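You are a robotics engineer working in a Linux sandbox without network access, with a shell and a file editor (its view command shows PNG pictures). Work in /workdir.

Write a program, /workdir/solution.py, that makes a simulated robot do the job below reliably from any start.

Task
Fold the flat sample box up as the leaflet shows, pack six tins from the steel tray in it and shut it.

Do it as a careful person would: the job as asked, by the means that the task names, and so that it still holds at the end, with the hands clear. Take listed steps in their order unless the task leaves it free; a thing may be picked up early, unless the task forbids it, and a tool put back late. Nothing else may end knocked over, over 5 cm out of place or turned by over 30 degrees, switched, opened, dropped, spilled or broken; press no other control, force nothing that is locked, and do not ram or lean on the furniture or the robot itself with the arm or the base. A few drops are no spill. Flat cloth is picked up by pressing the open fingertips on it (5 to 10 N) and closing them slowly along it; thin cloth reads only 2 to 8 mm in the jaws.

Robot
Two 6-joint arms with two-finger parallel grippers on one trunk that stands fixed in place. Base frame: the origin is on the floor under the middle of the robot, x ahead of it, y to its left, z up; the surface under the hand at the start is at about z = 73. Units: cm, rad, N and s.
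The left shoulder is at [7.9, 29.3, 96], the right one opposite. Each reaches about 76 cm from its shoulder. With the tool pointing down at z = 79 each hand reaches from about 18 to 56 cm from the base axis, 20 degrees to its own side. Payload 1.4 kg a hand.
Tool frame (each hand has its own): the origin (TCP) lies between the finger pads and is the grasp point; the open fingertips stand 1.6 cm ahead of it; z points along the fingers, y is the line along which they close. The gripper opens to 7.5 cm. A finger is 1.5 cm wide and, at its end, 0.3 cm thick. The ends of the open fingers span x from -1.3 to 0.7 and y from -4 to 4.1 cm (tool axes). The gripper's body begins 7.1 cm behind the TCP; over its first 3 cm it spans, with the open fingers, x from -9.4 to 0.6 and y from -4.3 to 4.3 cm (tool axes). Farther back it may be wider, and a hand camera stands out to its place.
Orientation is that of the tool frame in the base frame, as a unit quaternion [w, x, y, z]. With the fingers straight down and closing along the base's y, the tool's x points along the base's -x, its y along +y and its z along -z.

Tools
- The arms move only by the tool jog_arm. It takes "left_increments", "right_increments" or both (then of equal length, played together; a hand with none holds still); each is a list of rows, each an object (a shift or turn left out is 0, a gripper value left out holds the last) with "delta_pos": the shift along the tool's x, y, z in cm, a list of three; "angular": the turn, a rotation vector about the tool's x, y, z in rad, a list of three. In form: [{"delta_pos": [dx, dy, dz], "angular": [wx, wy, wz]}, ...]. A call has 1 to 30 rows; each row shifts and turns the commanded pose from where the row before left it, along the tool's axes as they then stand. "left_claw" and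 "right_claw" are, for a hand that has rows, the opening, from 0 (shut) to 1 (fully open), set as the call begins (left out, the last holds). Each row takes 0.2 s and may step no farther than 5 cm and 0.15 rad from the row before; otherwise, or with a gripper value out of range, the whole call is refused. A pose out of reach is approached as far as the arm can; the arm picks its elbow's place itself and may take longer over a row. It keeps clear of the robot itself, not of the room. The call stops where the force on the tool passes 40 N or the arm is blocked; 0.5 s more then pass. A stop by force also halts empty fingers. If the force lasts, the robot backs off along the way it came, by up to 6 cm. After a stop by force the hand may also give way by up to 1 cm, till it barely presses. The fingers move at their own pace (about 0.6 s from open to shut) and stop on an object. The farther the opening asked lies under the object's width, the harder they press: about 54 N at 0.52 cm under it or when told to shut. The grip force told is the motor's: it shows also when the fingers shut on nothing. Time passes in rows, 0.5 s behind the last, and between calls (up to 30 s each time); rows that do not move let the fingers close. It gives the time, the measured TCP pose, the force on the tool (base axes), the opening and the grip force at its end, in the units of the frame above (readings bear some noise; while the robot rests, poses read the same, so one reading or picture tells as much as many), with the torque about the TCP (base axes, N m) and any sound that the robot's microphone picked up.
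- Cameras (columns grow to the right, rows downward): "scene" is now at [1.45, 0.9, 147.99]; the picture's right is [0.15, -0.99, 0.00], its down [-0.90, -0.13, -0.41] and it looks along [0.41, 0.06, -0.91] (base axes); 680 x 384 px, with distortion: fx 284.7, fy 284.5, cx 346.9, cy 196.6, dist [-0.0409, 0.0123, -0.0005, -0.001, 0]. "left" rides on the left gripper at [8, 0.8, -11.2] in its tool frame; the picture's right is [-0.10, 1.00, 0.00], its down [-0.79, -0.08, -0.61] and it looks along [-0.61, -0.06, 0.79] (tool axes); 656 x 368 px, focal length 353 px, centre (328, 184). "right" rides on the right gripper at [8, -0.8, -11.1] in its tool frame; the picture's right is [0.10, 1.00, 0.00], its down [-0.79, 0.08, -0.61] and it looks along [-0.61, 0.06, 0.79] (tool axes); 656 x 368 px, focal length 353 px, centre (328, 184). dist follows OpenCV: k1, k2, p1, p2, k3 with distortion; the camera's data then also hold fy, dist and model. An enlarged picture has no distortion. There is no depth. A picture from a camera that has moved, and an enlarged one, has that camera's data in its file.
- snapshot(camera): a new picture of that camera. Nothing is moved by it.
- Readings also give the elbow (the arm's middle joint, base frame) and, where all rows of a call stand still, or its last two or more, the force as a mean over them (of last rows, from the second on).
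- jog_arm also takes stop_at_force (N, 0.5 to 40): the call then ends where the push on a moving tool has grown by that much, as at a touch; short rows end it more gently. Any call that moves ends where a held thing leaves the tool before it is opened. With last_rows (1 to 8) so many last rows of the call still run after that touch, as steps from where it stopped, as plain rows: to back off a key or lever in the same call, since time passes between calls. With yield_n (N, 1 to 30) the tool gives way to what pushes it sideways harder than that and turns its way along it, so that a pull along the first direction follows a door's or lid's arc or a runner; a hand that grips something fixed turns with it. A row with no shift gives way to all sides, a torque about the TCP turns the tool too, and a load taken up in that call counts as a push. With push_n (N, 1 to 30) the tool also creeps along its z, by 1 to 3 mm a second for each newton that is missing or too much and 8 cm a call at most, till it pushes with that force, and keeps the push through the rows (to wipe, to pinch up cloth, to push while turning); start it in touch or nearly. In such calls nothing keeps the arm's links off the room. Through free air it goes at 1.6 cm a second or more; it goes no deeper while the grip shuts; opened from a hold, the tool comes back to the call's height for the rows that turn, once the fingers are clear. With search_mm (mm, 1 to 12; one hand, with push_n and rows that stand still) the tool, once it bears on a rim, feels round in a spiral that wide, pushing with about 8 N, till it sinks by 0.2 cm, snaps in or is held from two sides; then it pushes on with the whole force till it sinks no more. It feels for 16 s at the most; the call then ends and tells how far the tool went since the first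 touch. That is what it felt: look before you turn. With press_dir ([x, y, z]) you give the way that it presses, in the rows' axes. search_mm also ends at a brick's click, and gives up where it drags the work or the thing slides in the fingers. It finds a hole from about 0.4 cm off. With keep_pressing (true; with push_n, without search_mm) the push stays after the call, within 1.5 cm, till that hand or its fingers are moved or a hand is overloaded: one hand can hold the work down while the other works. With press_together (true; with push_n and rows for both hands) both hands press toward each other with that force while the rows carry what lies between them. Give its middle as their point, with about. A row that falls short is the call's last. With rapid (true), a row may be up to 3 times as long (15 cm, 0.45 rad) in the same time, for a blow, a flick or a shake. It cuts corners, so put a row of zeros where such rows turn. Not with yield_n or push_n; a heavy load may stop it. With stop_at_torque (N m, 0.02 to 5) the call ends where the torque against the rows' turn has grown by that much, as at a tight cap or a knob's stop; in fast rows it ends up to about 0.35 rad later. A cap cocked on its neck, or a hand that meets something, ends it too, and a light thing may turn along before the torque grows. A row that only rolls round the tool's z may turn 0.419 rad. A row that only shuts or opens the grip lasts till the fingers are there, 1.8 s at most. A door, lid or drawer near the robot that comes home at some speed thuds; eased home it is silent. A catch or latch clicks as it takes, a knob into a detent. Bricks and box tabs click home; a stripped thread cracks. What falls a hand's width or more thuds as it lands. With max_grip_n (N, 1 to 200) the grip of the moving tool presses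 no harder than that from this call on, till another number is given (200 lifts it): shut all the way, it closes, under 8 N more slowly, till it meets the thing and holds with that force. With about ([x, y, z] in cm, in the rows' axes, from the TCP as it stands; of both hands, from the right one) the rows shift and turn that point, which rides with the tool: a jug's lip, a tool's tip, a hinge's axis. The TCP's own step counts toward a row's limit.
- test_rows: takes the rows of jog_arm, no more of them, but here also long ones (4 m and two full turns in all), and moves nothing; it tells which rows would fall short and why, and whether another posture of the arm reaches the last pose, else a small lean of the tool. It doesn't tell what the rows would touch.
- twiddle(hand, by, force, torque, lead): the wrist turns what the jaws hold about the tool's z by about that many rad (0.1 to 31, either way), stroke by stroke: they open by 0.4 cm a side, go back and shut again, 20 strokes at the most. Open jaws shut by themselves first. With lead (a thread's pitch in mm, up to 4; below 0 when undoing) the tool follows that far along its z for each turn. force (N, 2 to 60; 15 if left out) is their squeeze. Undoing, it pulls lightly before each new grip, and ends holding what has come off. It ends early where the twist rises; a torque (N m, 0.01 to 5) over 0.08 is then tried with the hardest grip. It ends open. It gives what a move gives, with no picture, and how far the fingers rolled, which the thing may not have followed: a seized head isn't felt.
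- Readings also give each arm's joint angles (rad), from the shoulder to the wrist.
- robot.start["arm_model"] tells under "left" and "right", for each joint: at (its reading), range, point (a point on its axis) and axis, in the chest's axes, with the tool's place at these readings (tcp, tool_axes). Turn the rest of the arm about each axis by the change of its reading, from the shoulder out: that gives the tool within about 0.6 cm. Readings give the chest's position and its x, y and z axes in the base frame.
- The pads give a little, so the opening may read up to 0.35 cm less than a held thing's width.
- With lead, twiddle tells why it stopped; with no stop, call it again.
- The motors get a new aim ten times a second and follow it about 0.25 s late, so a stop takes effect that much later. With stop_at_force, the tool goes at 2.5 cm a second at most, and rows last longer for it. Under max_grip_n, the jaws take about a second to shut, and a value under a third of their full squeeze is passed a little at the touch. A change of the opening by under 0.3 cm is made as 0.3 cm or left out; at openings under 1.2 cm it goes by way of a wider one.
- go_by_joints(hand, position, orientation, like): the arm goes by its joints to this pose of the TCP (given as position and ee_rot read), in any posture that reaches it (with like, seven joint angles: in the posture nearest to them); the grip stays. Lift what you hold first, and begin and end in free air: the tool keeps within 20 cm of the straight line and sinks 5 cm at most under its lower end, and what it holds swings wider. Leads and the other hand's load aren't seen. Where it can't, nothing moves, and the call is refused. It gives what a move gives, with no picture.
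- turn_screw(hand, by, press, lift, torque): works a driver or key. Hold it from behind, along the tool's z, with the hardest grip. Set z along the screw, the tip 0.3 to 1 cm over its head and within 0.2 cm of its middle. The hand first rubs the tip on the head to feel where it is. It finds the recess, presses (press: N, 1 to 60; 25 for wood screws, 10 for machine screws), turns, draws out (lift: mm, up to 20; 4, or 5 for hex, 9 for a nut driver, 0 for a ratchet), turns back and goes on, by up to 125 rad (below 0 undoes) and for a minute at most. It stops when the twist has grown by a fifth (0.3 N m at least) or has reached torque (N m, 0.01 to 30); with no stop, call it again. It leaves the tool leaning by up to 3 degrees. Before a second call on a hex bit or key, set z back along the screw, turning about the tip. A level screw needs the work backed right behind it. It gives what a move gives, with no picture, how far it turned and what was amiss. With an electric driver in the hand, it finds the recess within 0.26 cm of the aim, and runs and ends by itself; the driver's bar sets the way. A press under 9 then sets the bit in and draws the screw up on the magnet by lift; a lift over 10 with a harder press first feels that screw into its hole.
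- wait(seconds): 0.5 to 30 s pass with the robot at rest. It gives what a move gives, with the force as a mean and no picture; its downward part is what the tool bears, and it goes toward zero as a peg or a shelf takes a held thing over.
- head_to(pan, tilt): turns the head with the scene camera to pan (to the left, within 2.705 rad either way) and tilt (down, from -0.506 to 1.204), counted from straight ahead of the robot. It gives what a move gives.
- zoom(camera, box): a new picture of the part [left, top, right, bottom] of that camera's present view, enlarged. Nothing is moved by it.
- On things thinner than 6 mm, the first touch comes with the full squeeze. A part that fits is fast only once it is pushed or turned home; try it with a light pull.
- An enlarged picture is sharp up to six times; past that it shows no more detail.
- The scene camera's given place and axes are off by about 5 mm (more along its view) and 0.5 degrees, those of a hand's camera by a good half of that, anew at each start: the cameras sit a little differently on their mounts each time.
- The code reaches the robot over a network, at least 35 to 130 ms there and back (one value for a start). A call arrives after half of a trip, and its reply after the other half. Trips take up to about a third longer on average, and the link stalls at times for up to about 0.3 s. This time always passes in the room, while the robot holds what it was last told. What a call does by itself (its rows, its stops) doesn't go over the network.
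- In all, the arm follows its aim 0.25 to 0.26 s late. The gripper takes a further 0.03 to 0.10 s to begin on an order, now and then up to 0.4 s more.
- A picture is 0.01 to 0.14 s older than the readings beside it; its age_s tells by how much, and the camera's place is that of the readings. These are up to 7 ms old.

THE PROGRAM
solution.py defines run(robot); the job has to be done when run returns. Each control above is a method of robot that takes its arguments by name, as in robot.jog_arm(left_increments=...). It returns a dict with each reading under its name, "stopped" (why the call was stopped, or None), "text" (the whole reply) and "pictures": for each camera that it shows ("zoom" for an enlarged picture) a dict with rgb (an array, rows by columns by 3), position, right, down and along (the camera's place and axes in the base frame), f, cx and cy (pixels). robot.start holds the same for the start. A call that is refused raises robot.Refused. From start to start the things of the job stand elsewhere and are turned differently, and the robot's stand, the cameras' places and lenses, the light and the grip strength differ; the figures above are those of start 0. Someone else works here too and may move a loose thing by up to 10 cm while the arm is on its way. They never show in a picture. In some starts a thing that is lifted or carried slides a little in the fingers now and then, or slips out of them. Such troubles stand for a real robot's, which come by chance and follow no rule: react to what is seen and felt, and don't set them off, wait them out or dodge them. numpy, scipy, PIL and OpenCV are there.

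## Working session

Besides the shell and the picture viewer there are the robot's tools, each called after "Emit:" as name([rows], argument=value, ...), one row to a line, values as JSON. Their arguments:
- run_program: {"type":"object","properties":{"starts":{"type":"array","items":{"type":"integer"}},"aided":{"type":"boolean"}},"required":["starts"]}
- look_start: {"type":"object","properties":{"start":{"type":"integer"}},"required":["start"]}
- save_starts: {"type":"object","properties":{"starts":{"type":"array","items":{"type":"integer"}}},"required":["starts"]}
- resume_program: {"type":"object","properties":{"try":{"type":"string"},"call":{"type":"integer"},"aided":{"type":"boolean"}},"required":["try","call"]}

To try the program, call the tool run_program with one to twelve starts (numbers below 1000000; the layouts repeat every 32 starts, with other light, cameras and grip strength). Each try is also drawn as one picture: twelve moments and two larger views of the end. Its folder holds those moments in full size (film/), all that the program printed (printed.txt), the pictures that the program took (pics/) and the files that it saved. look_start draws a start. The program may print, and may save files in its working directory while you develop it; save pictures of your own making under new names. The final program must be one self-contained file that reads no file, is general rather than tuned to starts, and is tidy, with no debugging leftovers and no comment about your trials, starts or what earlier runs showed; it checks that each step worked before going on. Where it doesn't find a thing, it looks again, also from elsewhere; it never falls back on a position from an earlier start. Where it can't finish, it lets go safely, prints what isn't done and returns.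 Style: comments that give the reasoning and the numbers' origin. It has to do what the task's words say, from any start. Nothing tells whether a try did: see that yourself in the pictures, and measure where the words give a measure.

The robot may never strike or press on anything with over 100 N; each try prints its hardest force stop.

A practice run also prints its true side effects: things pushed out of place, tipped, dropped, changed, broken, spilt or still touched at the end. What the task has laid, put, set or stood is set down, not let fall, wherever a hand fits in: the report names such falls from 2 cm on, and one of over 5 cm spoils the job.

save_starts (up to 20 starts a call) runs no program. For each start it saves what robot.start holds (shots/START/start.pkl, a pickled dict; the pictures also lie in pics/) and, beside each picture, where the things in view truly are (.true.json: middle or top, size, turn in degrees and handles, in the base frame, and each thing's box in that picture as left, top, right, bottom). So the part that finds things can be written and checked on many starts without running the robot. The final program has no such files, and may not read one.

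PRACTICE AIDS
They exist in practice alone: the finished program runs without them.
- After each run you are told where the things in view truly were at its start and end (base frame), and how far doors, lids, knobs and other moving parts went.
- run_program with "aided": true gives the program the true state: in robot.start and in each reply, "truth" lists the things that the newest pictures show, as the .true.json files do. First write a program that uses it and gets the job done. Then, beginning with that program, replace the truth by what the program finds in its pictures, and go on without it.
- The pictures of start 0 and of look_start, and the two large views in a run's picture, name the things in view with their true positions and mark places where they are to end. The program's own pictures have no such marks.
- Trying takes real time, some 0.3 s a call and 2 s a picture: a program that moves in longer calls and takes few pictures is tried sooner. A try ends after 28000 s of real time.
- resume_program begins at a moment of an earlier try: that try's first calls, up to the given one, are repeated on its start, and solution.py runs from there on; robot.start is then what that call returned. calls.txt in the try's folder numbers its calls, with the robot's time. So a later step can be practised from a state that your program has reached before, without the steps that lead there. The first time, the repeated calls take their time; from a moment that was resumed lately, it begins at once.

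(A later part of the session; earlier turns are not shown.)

```bash
cd /workdir; wc -l dev/src/*.py; cat dev/src/a_geom.py dev/src/b_card.py dev/src/c_view.py
```

```text
    63 dev/src/a_geom.py
   117 dev/src/b_card.py
   144 dev/src/c_view.py
   104 dev/src/d_arm.py
   236 dev/src/e_world.py
   116 dev/src/e_yfind.py
   176 dev/src/e_zroom.py
   252 dev/src/f_rig.py
   197 dev/src/g_eyes.py
   692 dev/src/h_skills.py
   166 dev/src/i_tins.py
   219 dev/src/j_job.py
  2482 total
import re
from contextlib import suppress
from copy import copy
from itertools import islice, permutations, product

import cv2
import numpy as np
from scipy.optimize import linear_sum_assignment
from scipy.spatial.distance import cdist
from scipy.spatial.transform import Rotation

X, Y, Z = np.eye(3)
rad, deg = np.radians, np.degrees


def unit(v):
    v = np.asarray(v, float)
    return v / np.linalg.norm(v, axis=-1, keepdims=True)


def rot(v):
    """Rotation matrix of a rotation vector."""
    angle = float(np.linalg.norm(v))
    if angle < 1e-12:
        return np.eye(3)
    x, y, z = np.asarray(v) / angle
    k = np.array([[0, -z, y], [z, 0, -x], [-y, x, 0]])
    return np.eye(3) + np.sin(angle) * k + (1 - np.cos(angle)) * k @ k


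def rotvec(m):
    return Rotation.from_matrix(m).as_rotvec()


def frame(r=np.eye(3), p=(0, 0, 0)):
    t = np.eye(4)
    t[:3, :3], t[:3, 3] = r, p
    return t


def inverse(t):
    return frame(t[:3, :3].T, -t[:3, :3].T @ t[:3, 3])


def yaw_of(t):
    return np.arctan2(t[1, 0], t[0, 0])


def apply(t, points):
    return np.asarray(points, float) @ t[:3, :3].T + t[:3, 3]


def turn_about(point, v):
    """The rigid motion that turns by the rotation vector v about a point."""
    r = rot(v)
    return frame(r, point - r @ point)


def axes(z, x_hint):
    """Tool axes with the fingers along z and x as near to x_hint as can be."""
    z = unit(z)
    x = unit(x_hint - z * (z @ np.asarray(x_hint, float)))
    return np.column_stack([x, np.cross(z, x), z])


# ---------------------------------------------------------------- the card
# Box frame: the origin is under the middle of the floor panel, v (its y) runs
# toward the front wall, u (its x) toward the "far" side, z up. The net was
# measured in rectified, enlarged pictures of the flat box (cm).
CARD = 0.3
SIDE_U, SIDE_TOP = 9.65, 14.62
EAR_V, WALL_V = 7.33, 7.66
RIM_V, INNER_V, INNER_END = 12.56, 13.24, 17.9
WING_U, FLAP_V, FLAP_END = 9.21, -26.9, -31.1
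TIN_RADIUS, TIN_HEIGHT = 2.3, 2.2


class Slab:
    """A convex outline between two heights."""

    def __init__(self, outline, low, high):
        self.outline, self.low, self.high = np.array(outline, float), low, high
        self.ends = np.roll(self.outline, -1, axis=0)
        along = unit(self.ends - self.outline)
        area = np.sum(self.outline[:, 0] * self.ends[:, 1] - self.outline[:, 1] * self.ends[:, 0])
        self.normals = np.sign(area) * np.column_stack([along[:, 1], -along[:, 0]])
        self.offsets = np.sum(self.outline * self.normals, 1)

    def outside(self, points):
        """How far points lie outside the outline."""
        return (points[..., :2] @ self.normals.T - self.offsets).max(-1)

    def distance(self, points):
        side, over = self.outside(points), np.maximum(self.low - points[..., 2], points[..., 2] - self.high)
        return np.where((side > 0) & (over > 0), np.hypot(side, over), np.maximum(side, over))


class Drum(Slab):
    """The body of a tin that stands upright."""

    def __init__(self, middle):
        self.middle, self.low, self.high = middle, middle[2] - TIN_HEIGHT / 2, middle[2] + TIN_HEIGHT / 2

    def outside(self, points):
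        return np.linalg.norm(points[..., :2] - self.middle[:2], axis=-1) - TIN_RADIUS

    def corners(self):
        return np.array([self.middle + rot(Z * angle) @ [TIN_RADIUS + 0.2, 0, z * TIN_HEIGHT / 2]
                         for angle in rad(np.arange(0, 360, 30)) for z in (1, -1)])


class Panel(Slab):
    """A rigid piece of the net, hinged to its parent along a crease."""

    def __init__(self, parent, pivot, outward, outline, creases):
        super().__init__(outline, 0, CARD)
        self.parent = parent
        self.pivot = np.array([*pivot, CARD / 2])
        self.outward = np.array([*outward, 0.0])
        self.axis = np.cross(self.outward, Z)  # a positive turn lifts the panel
        self.cuts = [cut for i, cut in enumerate(zip(self.outline, self.ends, self.normals)) if i not in creases]


def build_net():
    def band(w0, v0, w1, v1):
        return [(w0, v0), (w1, v1), (-w1, v1), (-w0, v0)]

    net = {"floor": Panel(None, (0, 0), (1, 0), band(SIDE_U, -WALL_V, SIDE_U, WALL_V), (0, 1, 2, 3))}
    net["front"] = Panel("floor", (0, WALL_V), (0, 1), band(9.87, WALL_V, 9.87, RIM_V), (1, 3))
    net["rim"] = Panel("front", (0, RIM_V), (0, 1), band(9.45, RIM_V, 9.4, INNER_V), (1, 3))
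    net["inner"] = Panel("rim", (0, INNER_V), (0, 1), band(9.4, INNER_V, 9.08, INNER_END), (1, 3))
    net["back"] = Panel("floor", (0, -WALL_V), (0, -1), band(9.72, -WALL_V, 9.72, -RIM_V), (1, 3))
    net["lid"] = Panel("back", (0, -RIM_V), (0, -1), band(9.3, -RIM_V, 9.3, FLAP_V), (0, 1, 2, 3))
    net["flap"] = Panel("lid", (0, FLAP_V), (0, -1), band(8.7, FLAP_V, 7.72, FLAP_END), (3,))
    wing = [(WING_U, -13.35), (10.1, -13.55), (10.7, -13.95), (11.8, -15.05), (12.6, -16.3),
            (13.35, -17.8), (13.35, -24.75), (WING_U, -26.45)]
    for name, s in (("far", 1), ("near", -1)):
        side = [(SIDE_U, -EAR_V), (SIDE_TOP, -EAR_V), (SIDE_TOP, EAR_V), (SIDE_U, EAR_V)]
        net[name] = Panel("floor", (s * SIDE_U, 0), (s, 0), np.multiply(side, (s, 1)), (0, 2, 3))
        ear = [(10.05, EAR_V), (14.43, EAR_V), (14.43, 11.15), (13.4, 13.15), (10.05, 13.15)]
        for end, e in (("front", 1), ("back", -1)):
            net[f"{name} {end} ear"] = Panel(name, (0, e * EAR_V), (0, e), np.multiply(ear, (s, e)), (0,))
        net[f"{name} wing"] = Panel("lid", (s * WING_U, 0), (s, 0), np.multiply(wing, (s, 1)), (7,))
    # The inner wall's free edge carries two tabs, and the floor two slots for them.
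    for a, b, v in ((-9.08, -7.3, INNER_END), (-6.9, -3.8, 18.2), (-3.4, 3.4, INNER_END),
                    (3.8, 6.9, 18.2), (7.3, 9.08, INNER_END)):
        net["inner"].cuts.append((np.array([a, v]), np.array([b, v]), np.array([0.0, 1.0])))
    for s in (1, -1):
        for v, n in ((6.7, 1.0), (7.2, -1.0)):
            net["floor"].cuts.append((np.array([s * 3.7, v]), np.array([s * 7.0, v]), np.array([0.0, n])))
    return net


NET = build_net()
CREASES = [name for name in NET if name != "floor"]


def panel_frames(angles, base=np.eye(4)):
    """For each panel, the motion that takes it from the flat net to its place."""
    frames = {"floor": base}
    for name in CREASES:
        panel = NET[name]
        frames[name] = frames[panel.parent] @ turn_about(panel.pivot, rad(angles.get(name, 0.0)) * panel.axis)
    return frames


def cut_samples(pitch=0.5):
    """Points on the cut edges, on both faces: panel, place, outward direction, face's normal."""
    rows = []
    for k, panel in enumerate(NET.values()):
        for a, b, n in panel.cuts:
            count = max(1, int(np.linalg.norm(b - a) / pitch))
            for t in (np.arange(count) + 0.5) / count:
                for z, face in ((CARD, 1), (0, -1)):
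                    rows.append([k, *(a + t * (b - a)), z, *n, 0, 0, 0, face])
    rows = np.array(rows)
    return rows[:, 0].astype(int), rows[:, 1:4], rows[:, 4:7], rows[:, 7:10]


CUT_PANEL, CUT_POINT, CUT_OUT, CUT_FACE = cut_samples()


# ---------------------------------------------------------------- pictures
class View:
    """One picture, with its camera's pose (camera to base) and lens."""

    def __init__(self, camera, picture):
        self.camera = camera
        self.rgb = np.asarray(picture["rgb"], np.float32)
        r = np.column_stack([picture["right"], picture["down"], picture["along"]])
        self.pose = frame(Rotation.from_matrix(r).as_matrix(), picture["position"])
        self.focal = np.array([picture["f"], picture.get("fy", picture["f"])])
        self.centre = np.array([picture["cx"], picture["cy"]]) - 0.5  # as array indices
        self.dist = np.array(picture.get("dist", np.zeros(5)), float)
        self.size = np.array(self.rgb.shape[1::-1])
        smooth = cv2.GaussianBlur(self.rgb, (0, 0), 0.7)
        # Green minus red is linear in a mixed pixel, so it places an edge truly;
        # divided by the brightness it tells card (0.2) from wood (-0.07) and greys (0).
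        self.excess = smooth[..., 1] - smooth[..., 0]
        self.level = smooth[..., 1] + smooth[..., 0] + 10
        self.hidden = self.bare = np.zeros(self.excess.shape, np.uint8)  # for the card, and for the tins

    def project(self, points, pose):
        local = apply(inverse(pose), points)
        xy = np.clip(local[..., :2] / np.maximum(local[..., 2:], 1e-2), -3, 3)
        if self.dist.any():
            k1, k2, p1, p2, k3 = self.dist
            x, y = xy[..., 0], xy[..., 1]
            r2 = x * x + y * y
            gain = 1 + r2 * (k1 + r2 * (k2 + r2 * k3))
            xy = np.stack([x * gain + 2 * p1 * x * y + p2 * (r2 + 2 * x * x),
                           y * gain + p1 * (r2 + 2 * y * y) + 2 * p2 * x * y], -1)
        return xy * self.focal + self.centre

    def onto_plane(self, pixels, pose, height):
        """Where the rays through these pixels meet a level plane."""
        xy = (np.asarray(pixels, float).reshape(-1, 2) - self.centre) / self.focal
        if self.dist.any():
            xy = cv2.undistortPoints(xy[:, None], np.eye(3), self.dist)[:, 0]
        rays = np.column_stack([xy, np.ones(len(xy))]) @ pose[:3, :3].T
        eye = pose[:3, 3]
        return eye + rays * ((height - eye[2]) / np.minimum(rays[:, 2:], -1e-3))

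    @staticmethod
    def sample(image, pixels):
        at = np.asarray(pixels, np.float32)
        flat = at.reshape(-1, at.shape[-2], 2)
        values = cv2.remap(image, flat[..., 0], flat[..., 1], cv2.INTER_LINEAR, borderMode=cv2.BORDER_REPLICATE)
        return values.reshape(at.shape[:-1] + image.shape[2:])

    def shows(self, pixels, mask=None):
        inside = np.all((pixels > 3) & (pixels < self.size - 4), -1)
        index = np.clip(pixels, 0, self.size - 1).astype(int)
        return inside & ((self.hidden if mask is None else mask)[index[..., 1], index[..., 0]] == 0)

    def green(self, pixels):
        return self.sample(self.excess, pixels) > GREEN * self.sample(self.level, pixels)

    def hide(self, points, pose, grow):
        """Mark the picture of a convex body, given by its corners, as not telling anything."""
        local = apply(inverse(pose), points)
        if (local[:, 2] > 1).sum() >= 3:
            hull = cv2.convexHull(self.project(points[local[:, 2] > 1], pose).astype(np.int32))
            cv2.fillConvexPoly(self.hidden, hull, 1)
            cv2.polylines(self.hidden, [hull], True, 1, 2 * grow)


GREEN = 0.09  # between the card's 0.2 and the 0.04 that a colour cast gives to grey


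def first_panel_hit(frames, eye, targets):
    """For rays from the eye through the targets: the nearest panel's share of the way (inf: none)."""
    nearest = np.full(len(targets), np.inf)
    for name, panel in NET.items():
        back = inverse(frames[name])
        start, rays = apply(back, eye), (targets - eye) @ back[:3, :3].T
        face = CARD if start[2] > CARD / 2 else 0.0
        share = (face - start[2]) / np.where(np.abs(rays[:, 2]) < 1e-9, 1e-9, rays[:, 2])
        hit = (share > 0) & (panel.outside(start + share[:, None] * rays) < 0)
        nearest = np.where(hit, np.minimum(nearest, share), nearest)
    return nearest


def place_cuts(frames, index):
    stack = np.array(list(frames[name] for name in NET))[CUT_PANEL[index]]
    turn = stack[:, :3, :3]
    return [np.einsum("nij,nj->ni", turn, CUT_POINT[index]) + stack[:, :3, 3],
            np.einsum("nij,nj->ni", turn, CUT_OUT[index]), np.einsum("nij,nj->ni", turn, CUT_FACE[index])]


def visible_cuts(view, pose, frames):
    """The cut edges at which this view should show green turning into something else.

    Gives their indices, pixels and outward directions in the picture. The cut
    itself is brown, so an edge shows against other card too if the cut faces the eye.
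    """
    index = np.arange(len(CUT_PANEL))
    points, out, face = place_cuts(frames, index)
    eye = pose[:3, 3]
    sight = unit(eye - points)
    pixels = view.project(points, pose)
    keep = (np.sum(face * sight, 1) > 0.12) & view.shows(pixels)
    index, points, out, face, sight, pixels = (a[keep] for a in (index, points, out, face, sight, pixels))
    along = unit(view.project(points + 0.05 * np.cross(out, face), pose) - pixels + 1e-9)
    normal = np.column_stack([along[:, 1], -along[:, 0]])
    normal *= np.sign(np.sum(normal * (view.project(points + 0.05 * out, pose) - pixels), 1))[:, None]
    distance = np.linalg.norm(eye - points, axis=1)
    pixel_size = distance / view.focal[0]
    unblocked = first_panel_hit(frames, eye, points - 0.1 * out) > 1 - 0.25 / distance
    cut_shows = CARD * np.sum(out * sight, 1) > 1.6 * pixel_size
    beside = points + (normal @ pose[:3, :2].T) * np.maximum(3 * pixel_size, 0.12)[:, None]
    on_table = np.isinf(first_panel_hit(frames, eye, beside))
    keep = unblocked & (cut_shows | on_table)
    return index[keep], pixels[keep], normal[keep]


def edge_strength(view, pixels, normal, reach):
    """Along each normal, at every pixel within reach: how clearly green ends there (0 to 1)."""
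    steps = np.arange(-reach - 3, reach + 4)
    line = pixels[:, None] + steps[None, :, None] * normal[:, None]
    excess, level = view.sample(view.excess, line), view.sample(view.level, line)
    inner = (excess[:, :-6] + excess[:, 1:-5]) / (level[:, :-6] + level[:, 1:-5])
    fall = (excess[:, 2:-4] - excess[:, 4:-2]) / np.minimum(level[:, 1:-5], 400)
    outer = np.minimum(excess[:, 4:-2] / level[:, 4:-2], excess[:, 5:-1] / level[:, 5:-1])
    good = (inner > GREEN) & (outer < 0.7 * inner) & view.shows(line[:, 1:-5]) & view.shows(line[:, 5:-1])
    return np.where(good, np.maximum(fall, 0), 0.0)


def find_edges(view, pixels, normal, reach):
    """The nearest clear end of the green along each normal, each within its reach: pixels, or nan."""
    if not len(pixels):
        return np.zeros(0)
    widest = int(np.ceil(reach.max())) + 1
    strength = edge_strength(view, pixels, normal, widest)
    peak = (strength[:, 1:-1] >= strength[:, :-2]) & (strength[:, 1:-1] >= strength[:, 2:]) & (strength[:, 1:-1] > 0.035)
    offsets = np.arange(-widest + 1, widest)
    share = np.abs(offsets) / reach[:, None]
    merit = np.where(peak & (share <= 1), np.minimum(strength[:, 1:-1], 0.1) * np.exp(-2 * share ** 2), 0)
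    best = merit.argmax(1)
    rows = np.arange(len(best))
    a, b, c = strength[rows, best], strength[rows, best + 1], strength[rows, best + 2]
    fine = np.where((a > 0) & (c > 0), 0.5 * (a - c) / np.minimum(a - 2 * b + c, -1e-6), 0)
    return np.where(merit.max(1) > 0, offsets[best] + fine, np.nan)
```

```bash
cd /workdir; cat dev/src/d_arm.py dev/src/e_world.py
```

```text
# ---------------------------------------------------------------- the arms
# Link sizes (cm) and joint ranges (rad) are those of robot.start["arm_model"].
# The left arm is the mirror image of the right one.
SIGN = {"left": -1, "right": 1}
SHOULDER_OUT, SHOULDER_Z, UPPER_ARM, FOREARM, FOREARM_BEND, WRIST_LINK = 2.0, 96.0, 26.4, 25.22, 0.2403, 7.39
WRIST_TO_TCP = np.array([4.41, 0.0, 16.63])
JOINT_LOW = np.array([-2.583, -1.536, 0.035, -1.536, 0.035, -2.059])
JOINT_HIGH = np.array([3.019, 2.059, 3.054, 1.536, 3.107, 2.059])


def arm_base(hand):
    return np.array([6.0, -30.0 * SIGN[hand], 0.0])


def arm_chain(hand, q):
    """The tool's pose for six joint angles, and each joint's point and axis."""
    s = SIGN[hand]
    plane = rot(Z * s * q[0])
    out, across = plane[:, 0], plane[:, 1]
    points = [arm_base(hand), arm_base(hand) + SHOULDER_OUT * out + SHOULDER_Z * Z]
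    for length, slope in ((UPPER_ARM, q[1]), (FOREARM, q[1] + q[2] - FOREARM_BEND), (WRIST_LINK, sum(q[1:4]))):
        points.append(points[-1] + length * (np.sin(slope) * out + np.cos(slope) * Z))
    wrist = plane @ rot(Y * sum(q[1:4])) @ rot(X * s * (q[4] - np.pi / 2))
    r = wrist @ rot(Z * s * q[5])
    joint_axes = [s * Z, across, across, across, s * wrist[:, 0], s * wrist[:, 2]]
    return frame(r, points[-1] + r @ WRIST_TO_TCP), np.array(points + points[-1:]), np.array(joint_axes)


def arm_angles(hand, poses, offset=0.0):
    """Elbow-up joint angles for tool poses (any number), and the room left to the nearest joint limit.

    The limits also hold for the joints' readings, which are less than the angles by the offset.
    """
    s = SIGN[hand]
    r = poses[..., :3, :3]
    wrist = poses[..., :3, 3] - r @ WRIST_TO_TCP - arm_base(hand)
    bearing = np.arctan2(wrist[..., 1], wrist[..., 0])
    c, n = np.cos(bearing)[..., None], np.sin(bearing)[..., None]
    out, across = c * r[..., 0, :] + n * r[..., 1, :], c * r[..., 1, :] - n * r[..., 0, :]
    pitch = np.arctan2(out[..., 2], r[..., 2, 2]) % (2 * np.pi)
    far = np.hypot(wrist[..., 0], wrist[..., 1]) - SHOULDER_OUT - WRIST_LINK * np.sin(pitch)
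    up = wrist[..., 2] - SHOULDER_Z - WRIST_LINK * np.cos(pitch)
    cosine = (far ** 2 + up ** 2 - UPPER_ARM ** 2 - FOREARM ** 2) / (2 * UPPER_ARM * FOREARM)
    bend = np.arccos(np.clip(cosine, -1, 1))
    lean = np.arctan2(far, up) - np.arctan2(FOREARM * np.sin(bend), UPPER_ARM + FOREARM * np.cos(bend))
    q = np.stack([s * bearing, lean, bend + FOREARM_BEND, pitch - lean - bend - FOREARM_BEND,
                  np.pi / 2 - s * np.arcsin(np.clip(across[..., 2], -1, 1)),
                  s * np.arctan2(across[..., 0], across[..., 1])], -1)
    room = np.minimum(q - JOINT_LOW - np.maximum(offset, 0), JOINT_HIGH + np.minimum(offset, 0) - q).min(-1)
    return q, np.minimum(room, np.where(cosine < 1, 0.5 * bend - 0.1, -0.1 - 3 * (cosine - 1)))


# The hand in its tool frame, from the robot's description and its outline in the
# hand cameras. A finger's cross sections: z, x from, x to, thickness.
FINGER = ((1.6, -0.6, 0.7, 0.28), (-1.4, -4.1, 0.7, 0.8), (-6.2, -9.4, 0.7, 2.5))
TIP, OPEN = 1.6, 7.5  # the fingertips' lead over the TCP, and the widest opening


def box_corners(x, y, z):
    return np.array([[a, b, c] for a in x for b in y for c in z], float)


def finger_pieces(opening):
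    """The corners of each finger's two convex halves."""
    pieces = []
    for side in (1, -1):
        rings = [box_corners((x0, x1), side * (opening / 2 + np.array([0, thick])), (z,)) for z, x0, x1, thick in FINGER]
        pieces += [np.vstack(rings[:2]), np.vstack(rings[1:])]
    return pieces


def hand_pieces(opening):
    half = max(4.6, opening / 2 + 2.6)
    return finger_pieces(opening) + [box_corners((-9.4, 0.9), (-half, half), (-6.4, -10.1))]


WRIST_PIECES = [box_corners((-7.6, -1.2), (-3.2, 3.2), (-10, -20)),  # the gripper's motor
                box_corners((5.5, 10.8), (-3, 3), (-10, -14.8)),  # the camera
                box_corners((-2, 7), (-1.3, 1.3), (-12, -15))]  # its stalk


def link_piece(a, b, radius):
    return np.vstack([p + box_corners(*[(-radius, radius)] * 3) * 0.85 for p in (a, b)])


def arm_pieces(hand, q, opening):
    """Convex pieces that cover the whole arm, in the base frame."""
    tool, points, _ = arm_chain(hand, q)
    links = [link_piece(a, b, r) for a, b, r in zip(points[1:4], points[2:5], (6, 5, 4.5))]
    return [apply(tool, piece) for piece in hand_pieces(opening) + WRIST_PIECES] + links


def sag(hand, q):
    """How far the joints give under the arm's weight, beyond their mean (degrees).

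    Hand-camera views of a known object give 0.25 and 0.6 degrees per N m at the
    elbow and the wrist; the masses (kg) need only be rough for that.
    """
    tool, points, joint_axes = arm_chain(hand, q)
    loads = ((1.0, (points[2] + points[3]) / 2), (0.4, points[4]), (0.8, apply(tool, [-3.5, 0, -10])))
    torque = [sum(0.0981 * m * joint_axes[j] @ np.cross(at - points[j], -Z) for m, at in loads[j - 2:]) for j in (2, 3)]
    return np.array([0, 0, 0.25 * (torque[0] - 4.0), 0.6 * (torque[1] - 0.7), 0, 0])


# ---------------------------------------------------------------- what is where
TABLE_Z = 73.0
HANDS = ("left", "right")


def blocks(**sizes):
    ends = np.cumsum(list(sizes.values()))
    return {name: np.arange(end - size, end) for (name, size), end in zip(sizes.items(), ends)}


# The state, in cm and degrees. A joint truly stands at its reading plus a fixed
# offset plus a small play that changes as it moves; a mount is a camera's error.
SLOT = blocks(box=6, creases=len(CREASES), scene_mount=6, left_offset=6, left_play=6, left_mount=6,
              right_offset=6, right_play=6, right_mount=6)
SLOT.update({name: SLOT["creases"][[k]] for k, name in enumerate(CREASES)})
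PLAY = np.array([0.12, 0.12, 0.15, 0.3, 0.3, 0.2])
# The hand cameras' places in their tool frames; the pictures' own are noisy.
LENS = {hand: frame(Rotation.from_matrix(np.array([[0.098 * s, -0.787, -0.609], [0.995, 0.078 * s, 0.059 * s],
                                                   [0, -0.612, 0.791]])).as_matrix(), [8.0, -0.79 * s, -11.2])
        for hand, s in SIGN.items()}


def carried_by(crease):
    """For each panel: does it turn with this crease?"""
    def hangs(name):
        return name is not None and (name == crease or hangs(NET[name].parent))
    return np.array([hangs(name) for name in NET])


CARRIED = {name: carried_by(name) for name in CREASES}


def twists(pose_of, x, slots):
    """How a pose moves (shift at the origin, turn) per unit of each of these state values."""
    back, result = inverse(pose_of(x)), []
    for k in slots:
        nudged = x.copy()
        nudged[k] += 1e-4
        d = (pose_of(nudged) @ back) / 1e-4
        result.append([*d[:3, 3], d[2, 1], d[0, 2], d[1, 0]])
    return np.array(result).T


class World:
    """A Kalman filter over the box, its creases, and the errors of arms and cameras."""

    def __init__(self):
        spread = np.zeros(SLOT["right_mount"][-1] + 1)
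        spread[SLOT["box"]] = 1
        spread[SLOT["creases"]] = 0.3
        spread[SLOT["scene_mount"]] = [0.5, 0.5, 0.8, 0.5, 0.5, 0.5]
        for hand in HANDS:
            spread[SLOT[hand + "_offset"]] = [1.0, 1.3, 1.5, 3.0, 2.0, 2.0]
            spread[SLOT[hand + "_play"]] = PLAY
            spread[SLOT[hand + "_mount"]] = [0.2, 0.2, 0.25, 0.3, 0.3, 0.3]
        self.x, self.cov = np.zeros(len(spread)), np.diag(spread ** 2)
        self.joints, self.opening = {}, {}
        self.locked = ()  # creases that can no longer move

    def assume(self, name, value, spread):
        """Forget what was known of a part of the state, and take this instead."""
        slots = SLOT[name]
        self.cov[slots, :] = self.cov[:, slots] = 0
        self.cov[slots, slots] = np.square(spread)
        self.x[slots] = value

    def doubt(self, name, spread):
        self.cov[SLOT[name], SLOT[name]] += np.square(spread)

    def put_box(self, pose, shift):
        """The box lies on the table within about shift cm of this pose."""
        self.assume("box", [*pose[:2, 3], 0, 0, 0, deg(yaw_of(pose))], [shift, shift, 0.03, 0.1, 0.1, 1 + 2.5 * shift])

    def supposing(self, shape, pose=None, shift=0.6, wander=3.0):
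        """A copy in which some creases are about at the angles of shape, and the box about at pose.

        The other folded creases may have wandered by so many degrees, as they do whenever the card is handled.
        """
        world = copy(self)
        world.x, world.cov = self.x.copy(), self.cov.copy()
        for name, angle in self.angles().items():
            if name in self.locked:
                continue
            if name in shape:
                world.assume(name, shape[name], 2.5 if name in ("rim", "inner") else 5)
            else:
                k = SLOT[name][0]
                world.cov[k, k] = max(world.cov[k, k], (wander if abs(angle) > 3 else 0.3) ** 2)
        if pose is not None:
            world.put_box(pose, shift)
        return world

    def locking(self, shape):
        """A copy in which some creases are at the angles of shape for good."""
        world = self.supposing({})
        for name, angle in shape.items():
            world.assume(name, angle, 0.5)
        world.locked = tuple(shape)
        return world

    def note_readings(self, reply):
        for hand in HANDS:
            q = np.delete(reply[hand + "_joint angles"], 2)
            # The play is new after about half a radian of travel.
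            keep = np.exp(-np.abs(q - self.joints.get(hand, q)) / 0.5)
            slots = SLOT[hand + "_play"]
            self.x[slots] *= keep
            self.cov[slots, :] *= keep[:, None]
            self.cov[:, slots] *= keep
            self.cov[slots, slots] += PLAY ** 2 * (1 - keep ** 2)
            self.joints[hand], self.opening[hand] = q, reply[hand + "_grip_width"]

    def box(self, x=None):
        b = (self.x if x is None else x)[SLOT["box"]]
        return frame(rot(Z * rad(b[5])) @ rot(rad([b[3], b[4], 0])), b[:3] + TABLE_Z * Z)

    def angles(self, x=None):
        return dict(zip(CREASES, (self.x if x is None else x)[SLOT["creases"]]))

    def frames(self, x=None):
        return panel_frames(self.angles(x), self.box(x))

    def joint_error(self, hand, q, x):
        return rad(x[SLOT[hand + "_offset"]] + x[SLOT[hand + "_play"]] + sag(hand, q))

    def true_joints(self, hand, x=None):
        return self.joints[hand] + self.joint_error(hand, self.joints[hand], self.x if x is None else x)

    def tool(self, hand, x=None):
        """Where the tool truly is."""
        return arm_chain(hand, self.true_joints(hand, x))[0]

    def reading_for(self, hand, pose):
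        """The pose to command for the tool to be truly at this one."""
        q = arm_angles(hand, pose)[0]
        return arm_chain(hand, q - self.joint_error(hand, q, self.x))[0] @ inverse(arm_chain(hand, q)[0]) @ pose

    def pose_for(self, hand, reading):
        q = arm_angles(hand, reading)[0]
        return arm_chain(hand, q + self.joint_error(hand, q, self.x))[0] @ inverse(arm_chain(hand, q)[0]) @ reading

    def camera(self, view, x=None):
        x = self.x if x is None else x
        mount = x[SLOT[view.camera + "_mount"]]
        if view.camera == "scene":
            return frame(rot(rad(mount[3:])) @ view.pose[:3, :3], view.pose[:3, 3] + mount[:3])
        return self.tool(view.camera, x) @ LENS[view.camera] @ frame(rot(rad(mount[3:])), mount[:3])

    def view(self, camera, picture):
        """A picture taken at the last readings, with the arms masked out."""
        view = View(camera, picture)
        pose = self.camera(view)
        for hand in HANDS:
            pieces = arm_pieces(hand, self.true_joints(hand), self.opening[hand])
            for piece in pieces[:5] if hand == camera else pieces:
                view.hide(piece, pose, grow=12 if hand == camera else 3)
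        return view

    def edge_slopes(self, view, x, index, normal):
        """Pixels of these edge points, and how they move along their normals with the state."""
        frames, pose = self.frames(x), self.camera(view, x)
        points = place_cuts(frames, index)[0]
        pixels = view.project(points, pose)
        pull = np.column_stack([np.sum((view.project(points + 0.01 * e, pose) - pixels) * normal, 1) / 0.01 for e in (X, Y, Z)])
        wrench = np.hstack([pull, np.cross(points, pull)])
        slope = np.zeros((len(index), len(x)))
        slope[:, SLOT["box"]] = wrench @ twists(self.box, x, SLOT["box"])
        for name in CREASES:
            axis = rad(frames[name][:3, :3] @ NET[name].axis)
            twist = np.r_[np.cross(apply(frames[name], NET[name].pivot), axis), axis]
            slope[:, SLOT[name][0]] = (wrench @ twist) * CARRIED[name][CUT_PANEL[index]]
        slots = np.concatenate([SLOT[key] for key in SLOT if key.startswith(view.camera + "_")])
        slope[:, slots] = -wrench @ twists(lambda at: self.camera(view, at), x, slots)
        return pixels, slope

    def silhouette(self, view):
        """The area (square cm) of card that this view should show, and that over which its green says otherwise."""
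        pose, frames = self.camera(view), self.frames()
        pixels = np.mgrid[4:view.size[0]:8, 4:view.size[1]:8].reshape(2, -1).T
        pixels = pixels[view.shows(pixels)]
        if not len(pixels):
            return 0.0, 0.0
        table = view.onto_plane(pixels, pose, TABLE_Z)
        share = first_panel_hit(frames, pose[:3, 3], table)
        card = np.isfinite(share)
        beside = np.all(np.abs(apply(inverse(frames["floor"]), table)[:, :2] - [0, -6.5]) < [19, 30], 1)
        area = (8 * np.minimum(share, 1) * ((table - pose[:3, 3]) @ pose[:3, 2]) / view.focal[0]) ** 2
        return area[card].sum(), area[(card | beside) & (card != view.green(pixels[None])[0])].sum()

    def fit(self, view, start=None, rounds=9):
        """Move the state till the model's cut edges lie on those seen (iterated Kalman update).

        Each edge is looked for only as far off as the state's doubt allows, and
        counts the less the farther it lies from what the others say.
        """
        x = (self.x if start is None else start).copy()
        prior = np.linalg.inv(self.cov)
        cov = self.cov
        for turn in range(rounds):
            expected, _, normal = visible_cuts(view, self.camera(view, x), self.frames(x))
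            pixels, slope = self.edge_slopes(view, x, expected, normal)
            reach = np.clip(2.5 * np.sqrt(np.sum(slope @ cov * slope, 1)) + 2.5, 3, 45)
            offset = find_edges(view, pixels, normal, reach)
            index, offset, slope, reach = (a[~np.isnan(offset)] for a in (expected, offset, slope, reach))
            step = np.zeros(len(x))
            for scale in (1.0, 0.6, 0.4, 0.3, 0.25):
                # Neighbouring points share their errors, hence a noise of as much as 1.8 pixels.
                trust = (1 + ((slope @ step - offset) / (scale * reach)) ** 2) ** (-1 if turn < 4 else -2) / 1.8 ** 2
                weight = prior + slope.T @ (slope * trust[:, None])
                step = np.linalg.solve(weight, prior @ (self.x - x) + slope.T @ (trust * offset))
            x += step
            cov = np.linalg.inv(weight) + self.cov * 0.25 ** (turn + 1) * (turn < rounds - 3)
        world = copy(self)
        world.x, world.cov = x, (cov + cov.T) / 2
        return Fit(world, view, expected, index[np.abs(slope @ step - offset) < 1.5], (x - self.x) @ prior @ (x - self.x))


class Fit:
    """A world fitted to a view, and how well it explains that view."""

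    def __init__(self, world, view, expected, found, strain):
        self.world, self.expected, self.found = world, expected, found
        self.card, self.wrong = world.silhouette(view)
        self.agrees = self.wrong < 0.15 * self.card + 5
        self.good = self.agrees and len(found) >= max(12, 0.6 * len(expected))
        self.score = len(found) - 0.7 * (len(expected) - len(found)) - 0.5 * self.wrong - 0.3 * strain

    def doubts(self, name):
        """Are most of the edges missing that this crease should bring into view?"""
        expected, found = (CARRIED[name][CUT_PANEL[index]].sum() for index in (self.expected, self.found))
        return found < 0.5 * expected - 2

    def differs(self, other):
        return np.abs(self.world.x - other.world.x)[SLOT["creases"]].max() > 12
```

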